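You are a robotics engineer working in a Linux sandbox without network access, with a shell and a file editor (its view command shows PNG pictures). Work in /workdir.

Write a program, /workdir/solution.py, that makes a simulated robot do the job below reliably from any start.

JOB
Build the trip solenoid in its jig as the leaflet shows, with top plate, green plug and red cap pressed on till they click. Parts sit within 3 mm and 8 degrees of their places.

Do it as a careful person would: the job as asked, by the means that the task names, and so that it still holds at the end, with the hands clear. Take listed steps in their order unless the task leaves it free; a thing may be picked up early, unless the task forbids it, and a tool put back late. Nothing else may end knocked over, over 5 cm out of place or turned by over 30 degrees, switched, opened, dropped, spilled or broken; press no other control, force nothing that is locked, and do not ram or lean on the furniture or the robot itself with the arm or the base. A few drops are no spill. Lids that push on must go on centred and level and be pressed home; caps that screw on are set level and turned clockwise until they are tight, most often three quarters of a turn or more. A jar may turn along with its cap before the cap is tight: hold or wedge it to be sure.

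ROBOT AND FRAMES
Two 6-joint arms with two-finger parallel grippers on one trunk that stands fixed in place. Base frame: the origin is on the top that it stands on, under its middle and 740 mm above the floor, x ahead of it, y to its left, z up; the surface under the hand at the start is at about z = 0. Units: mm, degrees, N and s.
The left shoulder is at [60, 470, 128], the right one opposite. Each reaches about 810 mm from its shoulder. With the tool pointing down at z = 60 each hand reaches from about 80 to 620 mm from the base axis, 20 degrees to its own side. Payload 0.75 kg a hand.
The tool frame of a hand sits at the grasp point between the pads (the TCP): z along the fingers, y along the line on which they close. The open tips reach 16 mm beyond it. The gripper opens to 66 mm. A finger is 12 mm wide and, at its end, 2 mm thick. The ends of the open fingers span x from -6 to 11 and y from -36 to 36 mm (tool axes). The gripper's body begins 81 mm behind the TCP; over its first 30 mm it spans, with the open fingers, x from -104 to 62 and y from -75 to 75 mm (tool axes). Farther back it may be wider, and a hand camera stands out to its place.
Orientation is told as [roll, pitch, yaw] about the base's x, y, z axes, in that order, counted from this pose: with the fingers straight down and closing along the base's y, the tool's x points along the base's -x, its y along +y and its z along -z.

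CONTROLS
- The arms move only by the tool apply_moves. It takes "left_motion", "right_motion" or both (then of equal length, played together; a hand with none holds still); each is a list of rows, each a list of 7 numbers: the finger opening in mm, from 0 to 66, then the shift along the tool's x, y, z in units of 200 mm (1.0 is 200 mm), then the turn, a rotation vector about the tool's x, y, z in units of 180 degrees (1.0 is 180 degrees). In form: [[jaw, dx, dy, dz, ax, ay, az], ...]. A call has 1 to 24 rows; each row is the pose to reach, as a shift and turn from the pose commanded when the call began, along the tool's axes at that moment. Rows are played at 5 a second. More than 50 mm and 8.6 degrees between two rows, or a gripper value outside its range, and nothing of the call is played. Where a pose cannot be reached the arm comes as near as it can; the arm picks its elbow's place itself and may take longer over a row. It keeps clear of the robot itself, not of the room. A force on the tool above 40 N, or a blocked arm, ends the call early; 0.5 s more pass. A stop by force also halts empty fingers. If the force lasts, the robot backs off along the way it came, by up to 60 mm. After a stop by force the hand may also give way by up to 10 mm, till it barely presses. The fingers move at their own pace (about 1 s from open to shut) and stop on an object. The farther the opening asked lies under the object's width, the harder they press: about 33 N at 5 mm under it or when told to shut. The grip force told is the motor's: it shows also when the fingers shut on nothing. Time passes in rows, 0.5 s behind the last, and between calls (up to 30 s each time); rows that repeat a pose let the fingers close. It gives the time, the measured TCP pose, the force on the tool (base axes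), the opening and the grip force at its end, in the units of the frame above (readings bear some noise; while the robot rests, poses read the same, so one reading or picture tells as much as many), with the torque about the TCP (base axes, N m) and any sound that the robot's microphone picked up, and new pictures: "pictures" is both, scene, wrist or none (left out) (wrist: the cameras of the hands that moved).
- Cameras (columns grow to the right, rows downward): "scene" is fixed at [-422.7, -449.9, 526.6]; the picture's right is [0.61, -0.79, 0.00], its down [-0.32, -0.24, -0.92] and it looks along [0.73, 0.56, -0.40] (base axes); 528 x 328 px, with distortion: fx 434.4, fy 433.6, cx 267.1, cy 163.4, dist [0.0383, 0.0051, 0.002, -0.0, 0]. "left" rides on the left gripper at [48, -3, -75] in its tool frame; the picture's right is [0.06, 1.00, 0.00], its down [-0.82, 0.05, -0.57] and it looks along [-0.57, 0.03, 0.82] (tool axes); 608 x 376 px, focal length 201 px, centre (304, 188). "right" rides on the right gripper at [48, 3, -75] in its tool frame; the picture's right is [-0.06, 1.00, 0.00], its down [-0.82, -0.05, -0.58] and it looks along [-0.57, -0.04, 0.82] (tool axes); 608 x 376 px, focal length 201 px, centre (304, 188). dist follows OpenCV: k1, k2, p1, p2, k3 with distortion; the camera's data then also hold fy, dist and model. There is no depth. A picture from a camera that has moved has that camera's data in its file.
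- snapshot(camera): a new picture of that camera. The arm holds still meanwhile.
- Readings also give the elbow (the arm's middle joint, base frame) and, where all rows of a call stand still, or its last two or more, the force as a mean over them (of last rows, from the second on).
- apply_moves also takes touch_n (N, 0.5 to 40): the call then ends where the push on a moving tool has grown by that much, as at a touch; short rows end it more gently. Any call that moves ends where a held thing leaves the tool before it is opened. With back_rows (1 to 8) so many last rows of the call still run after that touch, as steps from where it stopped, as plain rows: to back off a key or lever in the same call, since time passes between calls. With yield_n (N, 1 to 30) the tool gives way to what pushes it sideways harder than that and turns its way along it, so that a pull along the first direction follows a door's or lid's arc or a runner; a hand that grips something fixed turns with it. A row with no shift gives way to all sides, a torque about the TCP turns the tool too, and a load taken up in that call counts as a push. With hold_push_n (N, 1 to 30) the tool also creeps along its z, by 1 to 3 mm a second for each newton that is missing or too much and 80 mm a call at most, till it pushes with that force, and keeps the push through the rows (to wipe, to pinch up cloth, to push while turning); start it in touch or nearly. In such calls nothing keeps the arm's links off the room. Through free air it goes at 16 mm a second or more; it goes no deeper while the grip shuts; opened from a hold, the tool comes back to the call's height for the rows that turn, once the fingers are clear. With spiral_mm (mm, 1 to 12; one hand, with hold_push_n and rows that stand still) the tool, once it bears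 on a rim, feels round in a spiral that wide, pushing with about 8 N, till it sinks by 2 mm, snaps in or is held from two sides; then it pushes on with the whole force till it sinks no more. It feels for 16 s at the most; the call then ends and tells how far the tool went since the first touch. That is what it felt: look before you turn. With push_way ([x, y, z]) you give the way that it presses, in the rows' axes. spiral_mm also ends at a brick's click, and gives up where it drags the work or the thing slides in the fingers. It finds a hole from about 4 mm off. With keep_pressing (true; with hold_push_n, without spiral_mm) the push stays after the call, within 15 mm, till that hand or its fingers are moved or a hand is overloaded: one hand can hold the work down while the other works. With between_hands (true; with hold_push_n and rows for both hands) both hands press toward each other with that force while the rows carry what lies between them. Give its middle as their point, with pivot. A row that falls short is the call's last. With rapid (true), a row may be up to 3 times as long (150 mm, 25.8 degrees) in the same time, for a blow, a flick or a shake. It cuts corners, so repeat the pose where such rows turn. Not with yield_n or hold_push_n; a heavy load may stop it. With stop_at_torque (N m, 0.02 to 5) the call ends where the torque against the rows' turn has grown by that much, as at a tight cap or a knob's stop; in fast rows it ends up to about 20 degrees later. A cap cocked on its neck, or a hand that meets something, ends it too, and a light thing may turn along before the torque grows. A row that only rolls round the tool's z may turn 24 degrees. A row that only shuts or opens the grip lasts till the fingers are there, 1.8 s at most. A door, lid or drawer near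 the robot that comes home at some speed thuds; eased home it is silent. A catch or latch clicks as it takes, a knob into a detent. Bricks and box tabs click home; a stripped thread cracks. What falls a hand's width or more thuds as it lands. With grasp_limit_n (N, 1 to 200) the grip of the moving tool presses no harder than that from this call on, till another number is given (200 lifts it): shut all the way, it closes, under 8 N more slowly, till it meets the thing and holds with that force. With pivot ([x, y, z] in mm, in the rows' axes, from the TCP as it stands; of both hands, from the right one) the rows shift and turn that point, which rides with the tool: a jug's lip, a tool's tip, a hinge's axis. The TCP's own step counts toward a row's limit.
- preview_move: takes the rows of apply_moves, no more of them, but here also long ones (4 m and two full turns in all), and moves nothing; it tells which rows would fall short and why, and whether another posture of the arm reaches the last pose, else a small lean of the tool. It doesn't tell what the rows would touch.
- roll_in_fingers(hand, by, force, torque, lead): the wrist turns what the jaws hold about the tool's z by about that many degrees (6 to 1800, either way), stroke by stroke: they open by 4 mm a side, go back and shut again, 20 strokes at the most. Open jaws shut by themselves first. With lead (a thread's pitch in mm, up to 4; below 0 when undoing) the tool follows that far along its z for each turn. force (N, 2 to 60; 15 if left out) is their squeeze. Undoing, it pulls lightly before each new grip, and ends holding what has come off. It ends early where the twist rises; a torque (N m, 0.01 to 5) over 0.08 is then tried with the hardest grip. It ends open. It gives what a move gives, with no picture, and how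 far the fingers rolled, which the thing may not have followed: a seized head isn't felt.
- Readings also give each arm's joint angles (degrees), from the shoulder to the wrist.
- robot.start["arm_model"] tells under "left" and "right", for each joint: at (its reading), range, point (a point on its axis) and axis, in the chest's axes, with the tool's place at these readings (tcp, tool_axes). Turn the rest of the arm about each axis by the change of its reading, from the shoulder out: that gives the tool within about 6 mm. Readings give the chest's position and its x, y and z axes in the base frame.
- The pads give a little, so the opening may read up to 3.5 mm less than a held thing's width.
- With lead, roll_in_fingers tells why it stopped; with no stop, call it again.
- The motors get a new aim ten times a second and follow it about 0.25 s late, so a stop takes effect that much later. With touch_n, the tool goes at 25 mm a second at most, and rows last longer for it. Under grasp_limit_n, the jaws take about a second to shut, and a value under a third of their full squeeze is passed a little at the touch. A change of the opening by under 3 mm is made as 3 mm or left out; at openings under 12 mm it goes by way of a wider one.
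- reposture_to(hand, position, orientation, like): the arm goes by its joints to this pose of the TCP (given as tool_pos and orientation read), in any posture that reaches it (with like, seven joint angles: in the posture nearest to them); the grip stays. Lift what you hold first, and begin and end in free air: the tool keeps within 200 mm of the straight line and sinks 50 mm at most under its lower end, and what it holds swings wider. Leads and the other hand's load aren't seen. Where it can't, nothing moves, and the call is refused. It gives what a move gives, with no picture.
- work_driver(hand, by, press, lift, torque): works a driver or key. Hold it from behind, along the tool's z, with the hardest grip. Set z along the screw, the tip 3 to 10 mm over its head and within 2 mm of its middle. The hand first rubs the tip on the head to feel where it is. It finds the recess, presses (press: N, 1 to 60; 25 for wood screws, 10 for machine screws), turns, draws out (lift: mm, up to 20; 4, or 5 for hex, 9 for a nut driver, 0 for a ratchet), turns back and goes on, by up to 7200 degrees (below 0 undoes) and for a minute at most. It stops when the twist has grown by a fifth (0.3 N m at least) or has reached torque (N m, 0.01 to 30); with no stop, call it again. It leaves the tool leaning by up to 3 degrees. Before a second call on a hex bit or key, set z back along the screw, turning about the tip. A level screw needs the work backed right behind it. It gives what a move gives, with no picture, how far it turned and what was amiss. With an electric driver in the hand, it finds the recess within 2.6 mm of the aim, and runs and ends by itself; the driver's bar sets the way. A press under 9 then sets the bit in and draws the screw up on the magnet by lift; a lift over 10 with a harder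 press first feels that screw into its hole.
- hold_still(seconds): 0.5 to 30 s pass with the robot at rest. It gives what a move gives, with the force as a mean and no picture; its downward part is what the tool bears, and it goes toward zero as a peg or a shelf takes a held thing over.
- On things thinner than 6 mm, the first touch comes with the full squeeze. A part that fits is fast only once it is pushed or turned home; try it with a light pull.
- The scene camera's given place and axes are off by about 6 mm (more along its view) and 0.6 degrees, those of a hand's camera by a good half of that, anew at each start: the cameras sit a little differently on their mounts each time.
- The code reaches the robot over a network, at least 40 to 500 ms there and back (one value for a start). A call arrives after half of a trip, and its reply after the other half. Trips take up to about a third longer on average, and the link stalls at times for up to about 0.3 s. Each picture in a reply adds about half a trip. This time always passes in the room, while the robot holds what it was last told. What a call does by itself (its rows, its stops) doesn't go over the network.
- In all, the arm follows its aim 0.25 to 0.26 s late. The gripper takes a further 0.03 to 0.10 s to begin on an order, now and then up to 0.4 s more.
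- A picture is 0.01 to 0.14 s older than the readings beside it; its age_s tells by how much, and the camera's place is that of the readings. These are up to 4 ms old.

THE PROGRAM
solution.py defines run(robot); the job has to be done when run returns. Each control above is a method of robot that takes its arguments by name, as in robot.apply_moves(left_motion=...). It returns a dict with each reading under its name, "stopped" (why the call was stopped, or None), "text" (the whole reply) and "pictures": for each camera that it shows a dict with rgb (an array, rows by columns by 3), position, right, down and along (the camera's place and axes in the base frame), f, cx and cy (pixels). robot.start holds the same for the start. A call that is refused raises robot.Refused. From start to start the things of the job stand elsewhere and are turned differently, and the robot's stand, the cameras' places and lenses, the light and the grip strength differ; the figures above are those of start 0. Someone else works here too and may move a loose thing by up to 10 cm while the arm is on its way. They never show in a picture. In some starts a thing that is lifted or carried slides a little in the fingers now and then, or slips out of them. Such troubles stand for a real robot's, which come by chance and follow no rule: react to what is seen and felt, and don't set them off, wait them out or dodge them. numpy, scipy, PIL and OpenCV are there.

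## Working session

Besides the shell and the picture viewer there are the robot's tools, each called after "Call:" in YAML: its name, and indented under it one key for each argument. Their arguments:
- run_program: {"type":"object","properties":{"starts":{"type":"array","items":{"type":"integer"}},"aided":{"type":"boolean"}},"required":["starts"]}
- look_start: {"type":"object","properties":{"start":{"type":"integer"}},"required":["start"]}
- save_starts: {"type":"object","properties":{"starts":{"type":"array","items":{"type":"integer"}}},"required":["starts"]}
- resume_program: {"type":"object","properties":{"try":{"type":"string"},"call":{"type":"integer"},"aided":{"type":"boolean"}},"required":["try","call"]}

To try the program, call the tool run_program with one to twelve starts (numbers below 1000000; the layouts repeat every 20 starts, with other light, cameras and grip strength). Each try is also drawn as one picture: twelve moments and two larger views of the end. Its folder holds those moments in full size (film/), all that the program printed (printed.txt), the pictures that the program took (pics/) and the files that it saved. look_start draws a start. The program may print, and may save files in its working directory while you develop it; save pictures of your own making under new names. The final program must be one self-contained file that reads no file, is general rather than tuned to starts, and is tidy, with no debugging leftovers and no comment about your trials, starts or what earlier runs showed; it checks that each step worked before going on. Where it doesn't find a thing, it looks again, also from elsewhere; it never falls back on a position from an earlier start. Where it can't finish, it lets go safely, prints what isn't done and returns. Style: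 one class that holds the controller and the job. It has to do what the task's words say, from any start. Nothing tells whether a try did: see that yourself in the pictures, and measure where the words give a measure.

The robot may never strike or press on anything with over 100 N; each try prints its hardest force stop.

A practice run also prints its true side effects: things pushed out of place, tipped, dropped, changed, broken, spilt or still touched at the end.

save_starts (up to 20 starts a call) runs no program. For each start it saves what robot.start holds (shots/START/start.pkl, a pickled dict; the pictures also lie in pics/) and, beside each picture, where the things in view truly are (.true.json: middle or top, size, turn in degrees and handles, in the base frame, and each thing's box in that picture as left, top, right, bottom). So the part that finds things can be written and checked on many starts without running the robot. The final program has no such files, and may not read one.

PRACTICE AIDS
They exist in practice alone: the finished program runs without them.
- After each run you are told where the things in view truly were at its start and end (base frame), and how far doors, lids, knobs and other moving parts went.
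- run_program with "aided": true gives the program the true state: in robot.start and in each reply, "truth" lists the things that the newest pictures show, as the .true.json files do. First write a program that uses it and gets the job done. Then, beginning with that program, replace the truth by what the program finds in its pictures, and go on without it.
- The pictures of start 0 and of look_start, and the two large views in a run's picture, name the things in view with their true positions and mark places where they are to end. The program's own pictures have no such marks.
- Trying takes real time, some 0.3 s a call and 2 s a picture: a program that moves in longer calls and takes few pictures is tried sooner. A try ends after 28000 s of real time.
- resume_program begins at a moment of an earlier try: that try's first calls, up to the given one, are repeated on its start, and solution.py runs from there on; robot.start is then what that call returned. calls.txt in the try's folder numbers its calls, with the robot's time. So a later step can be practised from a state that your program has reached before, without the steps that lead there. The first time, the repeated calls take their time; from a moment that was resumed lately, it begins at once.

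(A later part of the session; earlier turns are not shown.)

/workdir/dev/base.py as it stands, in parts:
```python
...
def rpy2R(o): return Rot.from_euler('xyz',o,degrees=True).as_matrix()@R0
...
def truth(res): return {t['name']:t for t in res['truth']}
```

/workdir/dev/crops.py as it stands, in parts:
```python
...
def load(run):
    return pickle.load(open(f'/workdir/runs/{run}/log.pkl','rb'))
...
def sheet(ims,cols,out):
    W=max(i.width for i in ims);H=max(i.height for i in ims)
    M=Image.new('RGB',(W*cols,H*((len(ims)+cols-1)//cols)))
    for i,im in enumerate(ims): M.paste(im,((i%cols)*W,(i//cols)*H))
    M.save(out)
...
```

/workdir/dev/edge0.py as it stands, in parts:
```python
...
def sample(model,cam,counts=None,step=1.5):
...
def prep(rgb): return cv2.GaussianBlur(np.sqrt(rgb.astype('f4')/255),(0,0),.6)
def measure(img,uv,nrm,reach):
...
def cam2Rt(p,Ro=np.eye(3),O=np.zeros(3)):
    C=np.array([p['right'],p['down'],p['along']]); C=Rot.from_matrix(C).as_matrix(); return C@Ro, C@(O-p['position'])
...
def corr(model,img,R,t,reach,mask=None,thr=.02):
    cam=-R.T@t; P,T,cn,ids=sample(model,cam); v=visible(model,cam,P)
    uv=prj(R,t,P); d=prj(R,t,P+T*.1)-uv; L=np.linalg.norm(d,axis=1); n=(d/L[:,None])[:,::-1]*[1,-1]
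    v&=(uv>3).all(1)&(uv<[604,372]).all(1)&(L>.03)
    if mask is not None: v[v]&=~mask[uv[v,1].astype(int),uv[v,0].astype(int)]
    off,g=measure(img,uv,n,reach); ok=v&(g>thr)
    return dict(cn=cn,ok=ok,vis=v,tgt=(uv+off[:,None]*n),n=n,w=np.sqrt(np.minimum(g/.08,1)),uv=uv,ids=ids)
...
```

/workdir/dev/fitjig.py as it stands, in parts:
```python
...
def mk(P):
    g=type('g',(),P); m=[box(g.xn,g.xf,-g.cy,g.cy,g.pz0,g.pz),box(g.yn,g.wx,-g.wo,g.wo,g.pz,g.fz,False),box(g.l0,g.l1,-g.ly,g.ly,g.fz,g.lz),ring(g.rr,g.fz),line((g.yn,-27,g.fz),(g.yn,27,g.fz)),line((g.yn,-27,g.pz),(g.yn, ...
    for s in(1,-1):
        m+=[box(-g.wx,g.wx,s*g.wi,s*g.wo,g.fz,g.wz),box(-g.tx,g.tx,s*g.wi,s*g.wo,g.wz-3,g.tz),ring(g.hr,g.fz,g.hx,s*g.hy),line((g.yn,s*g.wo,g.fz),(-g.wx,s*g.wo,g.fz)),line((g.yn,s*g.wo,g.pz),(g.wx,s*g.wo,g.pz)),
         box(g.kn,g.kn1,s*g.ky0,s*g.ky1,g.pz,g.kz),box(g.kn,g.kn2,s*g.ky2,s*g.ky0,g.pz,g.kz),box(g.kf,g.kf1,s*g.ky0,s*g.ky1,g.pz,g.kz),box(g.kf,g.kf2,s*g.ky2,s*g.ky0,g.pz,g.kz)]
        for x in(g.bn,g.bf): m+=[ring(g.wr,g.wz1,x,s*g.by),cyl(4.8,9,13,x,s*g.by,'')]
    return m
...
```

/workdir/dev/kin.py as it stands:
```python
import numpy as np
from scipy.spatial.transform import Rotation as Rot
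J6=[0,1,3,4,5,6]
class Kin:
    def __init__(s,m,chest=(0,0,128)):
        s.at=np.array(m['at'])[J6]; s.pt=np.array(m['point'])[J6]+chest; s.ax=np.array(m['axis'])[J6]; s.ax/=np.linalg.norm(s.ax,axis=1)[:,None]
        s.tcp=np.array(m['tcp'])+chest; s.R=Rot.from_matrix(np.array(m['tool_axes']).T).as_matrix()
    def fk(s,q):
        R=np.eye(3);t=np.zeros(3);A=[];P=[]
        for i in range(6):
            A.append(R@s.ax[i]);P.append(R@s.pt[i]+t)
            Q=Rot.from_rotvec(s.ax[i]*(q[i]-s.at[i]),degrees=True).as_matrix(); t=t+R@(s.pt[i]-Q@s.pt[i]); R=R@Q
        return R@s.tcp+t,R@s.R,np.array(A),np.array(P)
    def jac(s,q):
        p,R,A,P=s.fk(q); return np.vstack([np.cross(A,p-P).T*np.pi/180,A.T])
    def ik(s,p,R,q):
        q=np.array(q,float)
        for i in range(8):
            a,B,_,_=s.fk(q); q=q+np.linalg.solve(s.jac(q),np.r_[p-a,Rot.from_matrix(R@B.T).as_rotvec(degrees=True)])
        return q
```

View /workdir/pics/m.png

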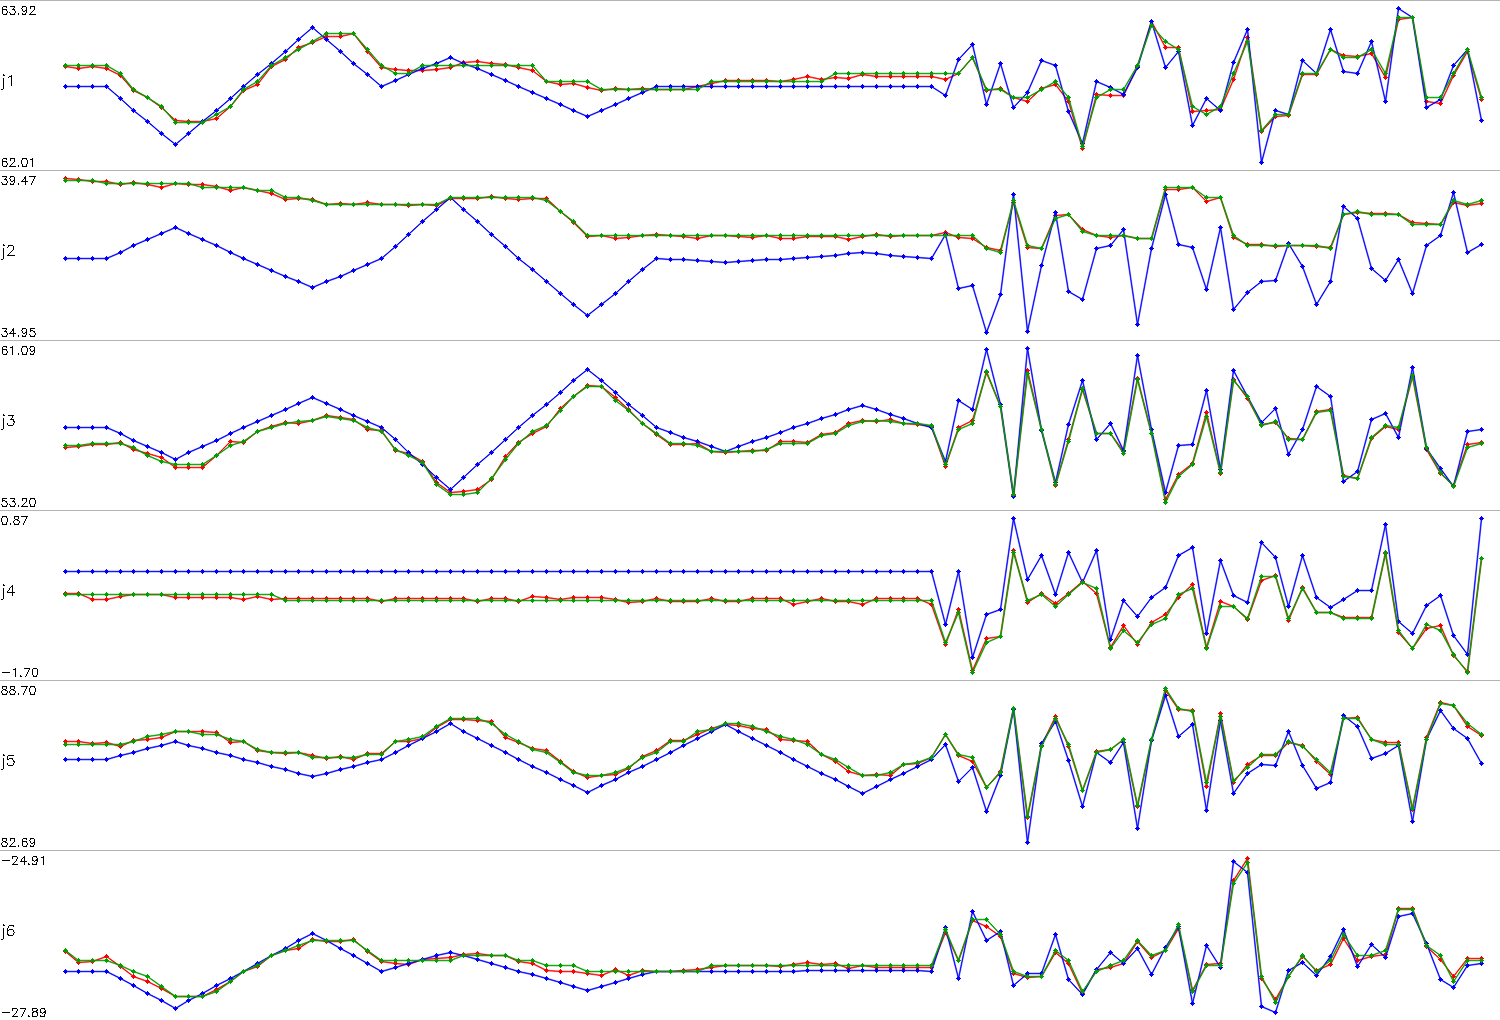

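```bash
cd /workdir; cat > dev/an3.py <<'E'
import sys; sys.path.insert(0,'dev')
from crops import *; from base import *; from kin import *; from edge0 import *
import fitjig, io, contextlib
P={'xn': -53.08, 'xf': 36.27, 'cy': 56.8, 'pz0': -0.5, 'bn': -39.16, 'bf': 20.7, 'by': 47.98, 'wr': 5.72, 'wz1': 8.96, 'hx': -32.99, 'hy': 20.04, 'hr': 2.24, 'fz': 16.04, 'wx': 21.07, 'wz': 64.39, 'wi': 21.78, 'tx': 7.01, 'rr': 13.33, 'yn': -41.91, 'kn': -51.47, 'kn1': -27.13, 'kn2': -43.37, 'ky0': 28.52, 'ky1': 36.4, 'ky2': 13.27, 'kz': 19.69, 'kf': 34.31, 'kf1': 9.38, 'kf2': 26.59, 'l0': 21.65, 'l1': 25.35, 'lz': 23.08, 'ly': 21.77, 'wo': 27.0, 'pz': 8.0, 'tz': 71.98}
M=fitjig.mk(P)
def locate(p,O,dR=np.eye(3)):
    R,t=cam2Rt(p,O=O); R=R@dR; img=prep(p['rgb'])
    gx=cv2.Sobel(img,cv2.CV_32F,1,0);gy=cv2.Sobel(img,cv2.CV_32F,0,1); best=(0,)
    for yw in(-4,0,4):
      Ry=R@Rot.from_euler('z',yw,degrees=True).as_matrix()
      for sc in np.arange(.88,1.15,.03):
        c=corr(M,img,Ry,t*sc,1); uv=np.round(c['uv'][c['vis']][::4]).astype(int); n=c['n'][c['vis']][::4]
        for du in range(-32,33,2):
            dv=np.arange(-32,33,2)[:,None]; a=np.clip(uv[:,0]+du,0,607)+0*dv;b=np.clip(uv[:,1]+dv,0,375)
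            s=np.minimum(np.linalg.norm(gx[b,a]*n[:,:1]+gy[b,a]*n[:,1:],axis=2),.3).mean(1)
            if s.max()>best[0]: best=(s.max(),sc,du,2*s.argmax()-32,Ry)
    t=t*best[1]; t=t+np.array([best[2],best[3],0])*t[2]/F; R=best[4]
    for reach in(6,5,4,3,3,2,2,1.5,1.5):
        c=corr(M,img,R,t,reach); X=sample(M,-R.T@t)[0][c['ok']]; tg,n,w=(c[k][c['ok']] for k in('tgt','n','w'))
        f=lambda x:((prj(*upd(R,t,x),X)-tg)*n).sum(1)*w
        r0=f(np.zeros(6)); J=np.array([(f(e*.01)-r0)/.01 for e in np.eye(6)]).T; x=np.zeros(6)
        for it in range(5):
            r=r0+J@x; W=1/(1+(r/(.25*reach))**2); x=np.linalg.solve(J.T@(J*W[:,None])+.01*np.eye(6),-J.T@(W*r0))
        R,t=upd(R,t,x)
    return R,t,(np.abs(r)<.5).sum()/c['vis'].sum()
if __name__=='__main__':
  out={}
  for run in('006_start8','006_start15','006_start6'):
    log=load(run); O=np.array(truth(log[0])['solenoid yoke']['centre'])*[1,1,0]+[8,0,0]
    for k,r in enumerate(log):
        if r.get('tag',[0,0])[1]=='jig':
            h=r['tag'][0]; p=r['pictures'][h]; R,t,q=locate(p,O)
            out.setdefault((run,h),[]).append(dict(R=R,pos=O-R.T@t,q=q,r={a:b for a,b in r.items() if a!='pictures'},p={a:b for a,b in p.items() if a!='rgb'},am=log[0]['arm_model'][h]))
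  pickle.dump(out,open('dev/jigposes.pkl','wb'))
E
time python3 dev/an3.py
cat > dev/an4.py <<'E'
import sys; sys.path.insert(0,'dev')
from base import *; from kin import *; from edge0 import cam2Rt
from scipy.optimize import least_squares
np.set_printoptions(precision=2,suppress=True,linewidth=200)
D=pickle.load(open('dev/jigposes.pkl','rb'))
for (run,h),L in D.items():
    L=[l for l in L if l['q']>.5]; K=Kin(L[0]['am'])
    for l in L:
        p=np.array(l['r'][h+'_tool_pos']);R=rpy2R(l['r'][h+'_orientation']); l['qj']=K.ik(p,R,np.array(l['r'][h+'_joint angles'])[J6])
        l['C']=cam2Rt(l['p'])[0].T; l['mR']=R.T@l['C']; l['mp']=R.T@(l['p']['position']-p)
    mR=Rot.from_matrix([l['mR'] for l in L]).mean().as_matrix(); mp=np.mean([l['mp'] for l in L],0)
    E=np.array([np.r_[Rot.from_matrix(l['R'].T@l['C'].T).as_rotvec(degrees=True),l['pos']-l['p']['position']] for l in L])
    print(run,h,len(L),'q',np.mean([l['q'] for l in L]).round(2),'raw err mean',E.mean(0),'sd',E.std(0))
    def res(x):
        o=[]
        for l in L:
            p,R,_,_=K.fk(l['qj']+x[:6]); C=R@Rot.from_rotvec(x[6:9],degrees=True).as_matrix()@mR; c=p+R@(mp+x[9:12])
            o.append(np.r_[Rot.from_matrix(l['R'].T@C.T).as_rotvec(degrees=True)*3,(l['pos']-c)])
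        return np.r_[np.ravel(o),x[:6]/2,x[6:9]/.3,x[9:]/2]
    r=least_squares(res,np.zeros(12),loss='soft_l1'); e=r.fun[:-12].reshape(-1,6)/[3,3,3,1,1,1]
    print('   ',r.x,'resid sd',e.std(0))
    if len(sys.argv)>1 and run=='006_start15' and h=='left':
        for l,ee in zip(L,e): print(ee,l['qj'],round(l['q'],2))
E
python3 dev/an4.py v
python3 - <<'E'
import sys; sys.path.insert(0,'/workdir/dev')
from crops import *
log=load('006_start8'); ims=[]
for r in log:
    t=r.get('tag',[0,0])
    if t[1]=='other' or (t[1]=='jaw' and t[0]=='left' and t[2] in(35,20,0)):
        im=Image.fromarray((255*(r['pictures'][t[0]]['rgb']/255.)**.55).astype('uint8')).rotate(180); ims.append(im)
sheet(ims,3,'/workdir/pics/m.png')
E
```

```text
006_start8 left 26 q 0.67 raw err mean [-0.77  0.48  3.9  -5.31  0.94  4.18] sd [0.78 0.85 0.18 1.85 4.68 1.58]
    [-0.13  0.07 -0.21  0.58  0.32  3.79  0.23 -0.72 -0.05  6.29  0.44 -4.57] resid sd [0.4  0.4  0.1  1.24 1.21 0.82]
006_start8 right 26 q 0.67 raw err mean [ 0.04 -0.13 -0.47 -2.8   0.38 -2.13] sd [0.56 0.34 0.11 1.41 1.99 0.81]
    [-0.   -0.14  0.31  0.2  -0.26  0.46  0.39 -0.18 -0.02  1.69  2.07  1.58] resid sd [0.46 0.32 0.11 0.78 1.32 0.81]
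006_start15 left 26 q 0.64 raw err mean [ 0.49 -0.57 -0.35  1.41  0.63 -4.8 ] sd [0.42 0.45 0.13 0.84 0.99 0.56]
    [-0.02  0.38 -0.03 -0.55  0.17 -0.3   0.06 -0.54  0.01  0.01 -0.05  1.69] resid sd [0.32 0.31 0.1  0.77 0.94 0.65]
[-0.26  0.36 -0.09  1.25  0.37 -0.59] [ 54.99  27.83  73.16  10.78  67.36 -57.48] 0.53
[ 0.08 -0.07 -0.31 -0.24 -1.01 -0.3 ] [ 52.31  15.41  93.63  23.86  60.44 -63.77] 0.7
[-0.   -0.04 -0.01  0.04  0.44 -0.07] [ 64.39  36.63  53.65   1.88  90.67 -28.25] 0.59
[-0.13 -0.13  0.03 -0.24  0.39 -0.2 ] [ 62.75  32.21  66.74  -2.34  81.8  -24.38] 0.61
[ 0.02 -0.05  0.02 -0.22 -1.06 -0.02] [ 53.11  17.92  93.74  15.56  49.03 -40.17] 0.64
[ 0.24  0.05 -0.11  0.08 -0.56  0.9 ] [ 61.89  45.55  36.89   0.13  97.43 -12.84] 0.62
[ 1.02  0.02 -0.09  0.11 -2.84  0.83] [ 63.    44.3   41.14  -0.21  96.33 -19.56] 0.65
[-0.52 -0.5   0.01 -0.84  1.26 -1.95] [64.82 15.02 90.18 -2.69 61.41 -1.85] 0.64
[-0.22 -0.46  0.05 -1.07  0.88 -0.76] [66.23 29.09 69.38 -4.24 81.14 -1.47] 0.65
[-0.07 -0.19  0.05  0.29  0.04 -1.11] [ 70.42   9.43 104.63 -13.39  44.43  21.94] 0.68
[-0.48  0.16  0.1   0.05  1.62 -0.43] [59.62 32.58 59.35  0.07 87.7   5.27] 0.64
[ 0.14  0.28  0.05  0.82 -0.34  0.54] [ 65.    49.81  29.95  -3.89 102.    27.91] 0.62
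[ 0.78  0.52  0.05  1.61 -2.43  0.28] [64.75 35.65 58.03 -2.93 90.07 32.94] 0.64
[-0.16 -0.42  0.16 -0.53  0.1  -1.09] [ 73.82  14.18  93.49 -18.75  55.14  41.69] 0.65
[ 0.08  0.19  0.06  0.6  -0.09  0.3 ] [65.13 36.69 57.6  -1.4  86.3  32.68] 0.66
[ 0.06  0.25  0.09  0.45 -0.13  0.35] [63.11 39.5  46.83 -1.35 94.09 40.18] 0.64
[ 0.04  0.78  0.03  2.16 -0.47  0.47] [62.87 28.56 70.59  1.15 80.54 54.74] 0.59
[-0.07  0.48 -0.03  0.92 -0.17  0.76] [60.59 34.51 59.66  0.76 84.45 44.28] 0.61
[-0.27 -0.02  0.13 -0.51  0.44  0.23] [61.04 33.95 62.33  0.66 84.26 57.02] 0.63
[ 0.18 -0.38 -0.06 -0.73 -0.16 -0.31] [ 74.64  32.62  65.75 -14.67  78.09  79.81] 0.7
[-0.08 -0.13  0.04  0.21  0.26  0.39] [ 75.6   28.79  69.71 -25.18  81.17  85.3 ] 0.65
[ 0.19 -0.16 -0.15 -1.08 -0.89 -0.12] [64.4  39.94 46.29 -0.26 90.45 88.33] 0.63
[ 0.01 -0.3   0.12  0.09 -0.15 -0.29] [ 78.54  28.36  72.24 -25.63  79.75  96.72] 0.68
[-0.23  0.12 -0.09 -0.04  0.45  0.43] [63.14 32.22 62.15  0.05 87.34 99.9 ] 0.64
[ 0.03 -0.22 -0.07  0.16  0.16  0.15] [ 75.32  46.85  41.41 -24.48  97.97 101.52] 0.6
[ 0.07 -0.22 -0.02 -0.71 -0.6  -0.1 ] [ 64.99  36.25  57.92  -1.17  84.75 108.73] 0.63
006_start15 right 26 q 0.66 raw err mean [ 1.47 -1.87 -1.14 -7.74  2.49 -2.51] sd [0.45 0.33 0.34 1.66 1.71 0.81]
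    [ 1.03 -0.64  1.57 -0.91 -2.94  2.33  0.42 -0.14  0.06  3.16 -2.03 -1.25] resid sd [0.3  0.35 0.14 0.84 0.83 0.53]
006_start6 left 26 q 0.66 raw err mean [-0.74  2.58 -4.31  6.46  7.75 -3.1 ] sd [1.4  0.94 0.51 1.61 3.14 1.64]
    [-1.71 -0.48  0.47  3.27  0.92 -6.81  0.17 -0.58  0.05 -1.35 -0.36  5.7 ] resid sd [0.4  0.38 0.13 0.97 1.08 0.87]
006_start6 right 26 q 0.69 raw err mean [  0.26  -3.12  -1.3  -10.78   1.28   0.58] sd [0.6  0.28 0.4  4.29 6.15 1.84]
    [ 1.19  0.09  0.24 -2.44 -1.31  2.43  0.32 -0.65  0.05 10.09 -0.8  -4.63] resid sd [0.26 0.26 0.08 0.7  0.78 0.6 ]
real	2m27.930s
user	2m26.552s
sys	0m0.360s
```

View /workdir/pics/m.png

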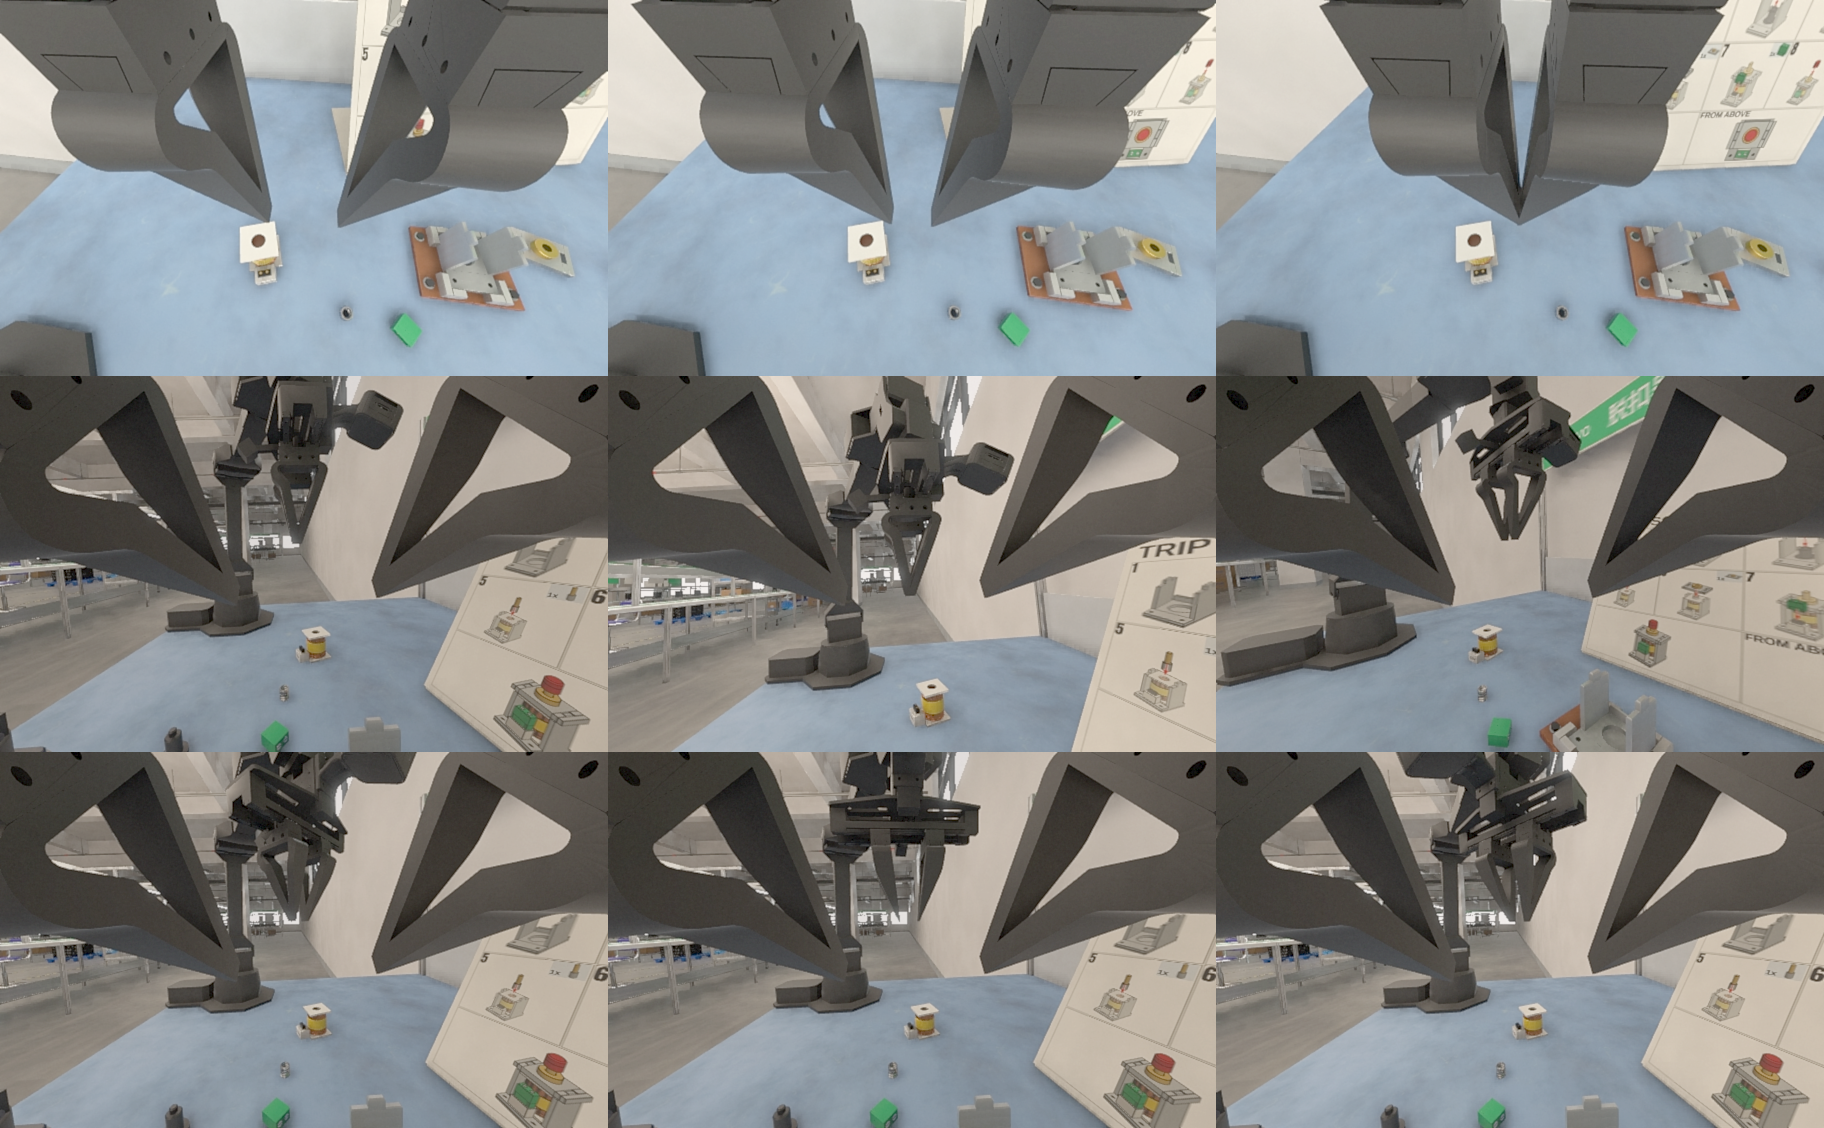

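```bash
cd /workdir
python3 - <<'E'
import sys; sys.path.insert(0,'/workdir/dev')
from crops import *
import cv2
log=load('006_start8'); ims=[]
for r in log:
    t=r.get('tag',[0,0])
    if (t[1]=='jaw' and t[0]=='left' and t[2] in(66,35)):
        print(r['left_width'])
        a=(255*np.clip(r['pictures'][t[0]]['rgb']/110.,0,1)**.8).astype('uint8')[130:376,300:580]
        a=cv2.resize(a,None,fx=3.4,fy=3.4,interpolation=cv2.INTER_CUBIC)
        for u in range(300,580,20):
            for v in range(140,376,20): cv2.circle(a,(int((u-300+.5)*3.4),int((v-130+.5)*3.4)),2 if u%100 or v%100 else 4,(255,0,0),-1)
        ims.append(Image.fromarray(a))
# overlay of outlines over all starts
acc=np.zeros((376,608,3))
for s in range(20):
    d=pickle.load(open(f'/workdir/shots/{s}/start.pkl','rb'))
    g=d['pictures']['left']['rgb'].max(2); m=(g<75).astype('uint8'); e=cv2.morphologyEx(m,cv2.MORPH_GRADIENT,np.ones((2,2),'uint8'))
    acc[e>0]=np.random.default_rng(s).uniform(80,255,3)
ims.append(Image.fromarray(acc.astype('uint8')[100:]).resize((950,430)))
sheet(ims,2,'/workdir/pics/m.png')
E
```

```text
35.0
66.1
```

View /workdir/pics/m.png

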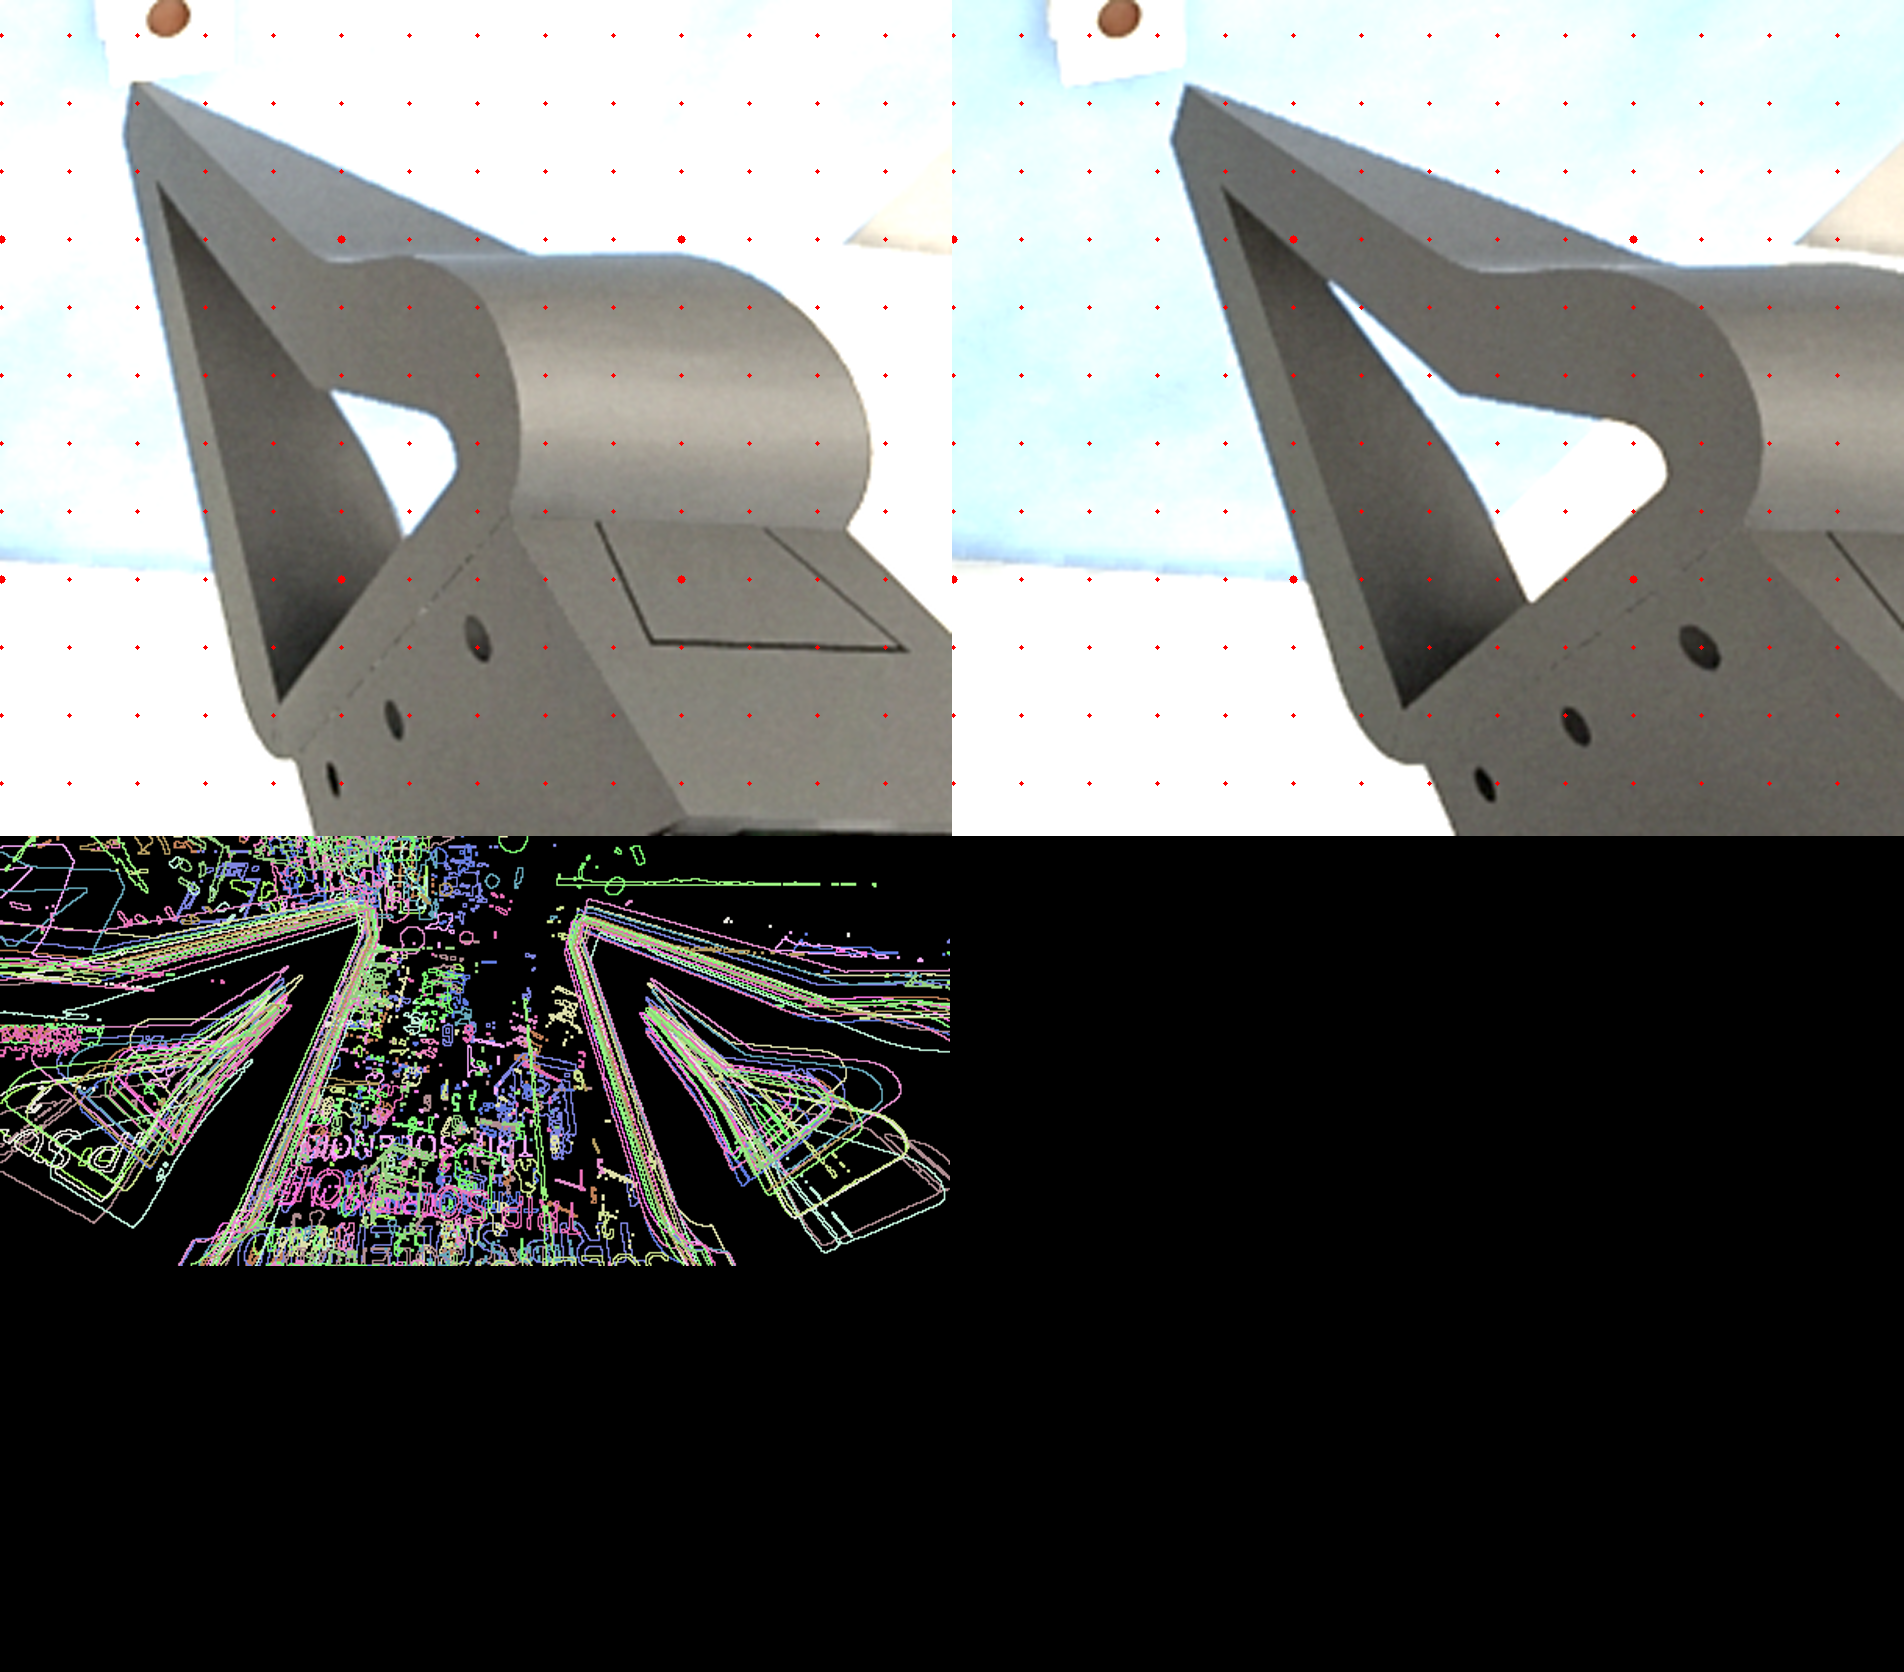

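```bash
cd /workdir; cat > dev/fitfinger.py <<'E'
import sys; sys.path.insert(0,'dev')
from crops import *; from base import *; from edge0 import *
np.set_printoptions(precision=2,suppress=True,linewidth=200)
def mount(r,h):
    p=r['pictures'][h]; R=rpy2R(r[h+'_orientation']); return cam2Rt(p,R,np.array(r[h+'_tool_pos']))
log=load('006_start8'); r=[r for r in log if r.get('tag')==('left','jaw',66)][0]
R,t=mount(r,'left'); print(R,-R.T@t)
V=dict(V0=((133,83),(1186,85)),V1=((123,134),(1171,138)),V2=((243,690),(1348,700)),W0=((159,182),(1223,186)),W1=((318,386),(1461,393)),W2=((420,409),(1610,420)),W3=((455,480),(1662,487)),W4=((279,701),(1406,709)),K=((323,259),(1472,270)),B=((513,514),(1745,526)),H1=((477,638),(1699,647)),H2=((394,720),(1576,726)),H3=((333,779),(1485,784)),E=((285,757),(1412,764)))
X={}
for k,(a,b) in V.items():
    f=lambda x:np.r_[prj(R,t,(x+[0,17.5,0])[None])[0]-(np.array(a)/3.4-.5+[300,130]),prj(R,t,(x+[0,33.05,0])[None])[0]-((np.array(b)-[952,0])/3.4-.5+[300,130])]
    s=least_squares(f,np.zeros(3)); X[k]=s.x; print(k,s.x,s.fun)
pickle.dump(X,open('dev/fing0.pkl','wb'))
E
python3 dev/fitfinger.py
```

```text
[[ 0.06  1.   -0.  ]
 [-0.82  0.05 -0.58]
 [-0.58  0.03  0.82]] [ 47.57  -3.45 -74.45]
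V0 [ 3.18 -0.03 20.8 ] [ 0.03 -0.5  -0.03  0.51]
V1 [-6.03 -0.16 20.88] [ 0.01 -0.13 -0.01  0.14]
V2 [-30.4    6.51 -47.32] [-0.02  0.95  0.02 -0.96]
W0 [-3.3   2.06  3.29] [ 0.01 -0.22 -0.01  0.22]
W1 [  5.64   5.72 -38.79] [ 0.   -0.06 -0.    0.06]
W2 [ 13.33   6.77 -46.95] [-0.01  0.29  0.01 -0.3 ]
W3 [ 12.49   7.12 -51.18] [ 0.01 -0.25 -0.01  0.26]
W4 [-20.93   6.15 -51.29] [-0.01  0.6   0.01 -0.6 ]
K [ 14.86   4.8  -34.36] [-0.01  0.3   0.01 -0.31]
B [ 14.38   7.66 -54.48] [-0.01  0.42  0.01 -0.43]
H1 [  7.37   7.13 -57.63] [-0.01  0.29  0.01 -0.29]
H2 [ -4.6    7.06 -57.64] [-0.    0.15  0.   -0.15]
H3 [-16.63   7.03 -57.59] [-0.    0.19  0.   -0.19]
E [-24.83   6.9  -54.07] [-0.01  0.52  0.01 -0.53]
```

```bash
cd /workdir; cat > dev/fitfinger2.py <<'E'
import sys; sys.path.insert(0,'dev')
from crops import *; from base import *; from edge0 import *
np.set_printoptions(precision=2,suppress=True,linewidth=200)
def mount(r,h):
    p=r['pictures'][h]; R=rpy2R(r[h+'_orientation']); return cam2Rt(p,R,np.array(r[h+'_tool_pos']))
V=np.array([[3.2,0,20.8],[-6,0,20.8],[-29.5,6.2,-45],[3.2,1.8,20.8],[13,24,-28],[5.6,5.7,-38.8],[13.3,6.8,-47],[11,7.1,-51.2],[-2,6.8,-51.2]],float)
LN=[(0,1,5),(1,2,25),(3,4,25),(5,6,6),(7,8,6)]
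def pts(V,w):
    P=[];T=[]
    for k,(a,b,n) in enumerate(LN):
        if k>2 and w<45: continue
        s=(np.arange(n)+1)/(n+1); p=V[a]+s[:,None]*(V[b]-V[a])+[0,w/2,0]; t=np.tile(V[b]-V[a],(n,1))
        P+=[p,p*[1,-1,1]];T+=[t,t*[1,-1,1]]
    return np.vstack(P),np.vstack(T)
def cor(V,w,img,R,t,reach):
    P,T=pts(V,w); uv=prj(R,t,P); d=prj(R,t,P+T*.001)-uv; n=(d/np.linalg.norm(d,axis=1)[:,None])[:,::-1]*[1,-1]
    off,g=measure(img,uv,n,reach); return uv+off[:,None]*n,n,np.minimum(g/.08,1)**2*(g>.04)
groups=[]
for run in('006_start8','006_start15','006_start6'):
    log=load(run)
    for h in('left','right'):
        rs=[r for r in log if r.get('tag',(0,0))[:2]==(h,'jaw') and r['tag'][2]>5]
        groups.append(dict(nom=mount(rs[0],h),v=[(r[h+'_width'],prep(r['pictures'][h]['rgb'])) for r in rs]))
for s in range(20):
    r=pickle.load(open(f'shots/{s}/start.pkl','rb'))
    for h in('left','right'): groups.append(dict(nom=mount(r,h),v=[(r[h+'_width'],prep(r['pictures'][h]['rgb']))]))
def pose(g,x):
    R,t=g['nom']; c=-R.T@t+x[3:]; R=R@Rot.from_rotvec(x[:3],degrees=True).as_matrix(); return R,-R@c
def resid(V,g,x,cs): return np.concatenate([((prj(*pose(g,x),pts(V,w)[0])-c[0])*c[1]).sum(1)*c[2] for (w,_),c in zip(g['v'],cs)])
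for g in groups:
    best=(-1,); w,img=g['v'][-1]; dark=cv2.GaussianBlur(img.mean(2),(0,0),1.5); gx=cv2.Sobel(dark,cv2.CV_32F,1,0);gy=cv2.Sobel(dark,cv2.CV_32F,0,1); G=np.hypot(gx,gy)*(dark<.62)
    P=pts(V,w)[0]
    for d in np.mgrid[-9:9.1:1.5,-7:7.1:1,-9:9.1:1.5].reshape(3,-1).T:
        uv=np.clip(prj(*pose(g,np.r_[0,0,0,d]),P).round().astype(int),0,[607,375]); s=np.minimum(G[uv[:,1],uv[:,0]],.3).mean()
        if s>best[0]: best=(s,d)
    g['x']=np.r_[0,0,0,best[1]]
for reach,fv in[(6,0),(6,1),(5,1),(4,1),(3,1),(3,1),(2,1),(2,1),(2,1),(1.5,1),(1.5,1)]:
    nv=V.size; N=nv+6*len(groups); Js=[];rs=[]
    for i,g in enumerate(groups):
        cs=[cor(V,w,img,*pose(g,g['x']),reach) for w,img in g['v']]; r=resid(V,g,g['x'],cs); J=np.zeros((len(r),N))
        if fv:
            for a in range(nv): J[:,a]=(resid(V+np.eye(nv)[a].reshape(V.shape)*.01,g,g['x'],cs)-r)/.01
        for a in range(6): J[:,nv+6*i+a]=(resid(V,g,g['x']+np.eye(6)[a]*.01,cs)-r)/.01
        Js.append(J);rs.append(r)
    J=np.vstack(Js);r0=np.concatenate(rs); x0=np.r_[np.zeros(nv),np.concatenate([g['x'] for g in groups])]
    pr=np.r_[np.full(nv,.3),np.tile([1,1,1,.03,.03,.03],len(groups))]; x=np.zeros(N)
    for it in range(5):
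        r=r0+J@x; W=1/(1+(r/(.25*reach))**2); x=np.linalg.solve(J.T@(J*W[:,None])+np.diag(pr),-J.T@(W*r0)-pr*x0)
    V=V+x[:nv].reshape(V.shape)
    for i,g in enumerate(groups): g['x']=g['x']+x[nv+6*i:][:6]
    print(reach,np.median(np.abs(r)).round(3))
X=np.array([g['x'] for g in groups]); print(V); print(X[:6]); print(X.mean(0),X.std(0),np.abs(X).max(0)); print(np.array([np.abs(r).mean() for r in rs]))
E
time python3 dev/fitfinger2.py
```

```text
6 0.176
6 0.125
5 0.117
4 0.117
3 0.117
3 0.116
2 0.11
2 0.111
2 0.109
1.5 0.107
1.5 0.107
[[  3.2    0.02  16.15]
 [ -2.16   0.06  16.26]
 [-25.01   6.43 -46.59]
 [  6.71  -0.08  20.67]
 [ 16.56  21.57 -28.32]
 [  5.64   6.25 -38.68]
 [ 13.3    7.28 -47.07]
 [ 10.99   8.09 -55.13]
 [ -2.02   7.79 -55.22]]
[[-0.08  0.08  0.32  3.65  0.33 -4.28]
 [-0.39 -0.07  0.03  0.56  1.03  3.68]
 [-0.01 -0.03  0.35 -1.51 -0.07  4.22]
 [-0.48 -0.45 -0.08  0.75 -2.33 -0.31]
 [-0.08  0.28  0.32 -2.51 -0.98  7.36]
 [-0.18  0.26  0.05  8.17 -0.96 -5.24]]
[-0.1   0.    0.02 -0.   -0.09  0.  ] [0.26 0.27 0.31 3.01 1.85 3.43] [0.62 0.58 0.77 8.17 6.02 7.72]
[0.11 0.13 0.18 0.16 0.14 0.17 0.12 0.25 0.23 0.11 0.13 0.13 0.13 0.11 0.26 0.18 0.13 0.18 0.13 0.18 0.16 0.12 0.12 0.14 0.15 0.19 0.29 0.12 0.2  0.2  0.11 0.11 0.12 0.13 0.19 0.11 0.2  0.13 0.1
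 0.12 0.17 0.12 0.16 0.19 0.13 0.17]
real	0m9.971s
user	0m11.569s
sys	0m0.441s
```

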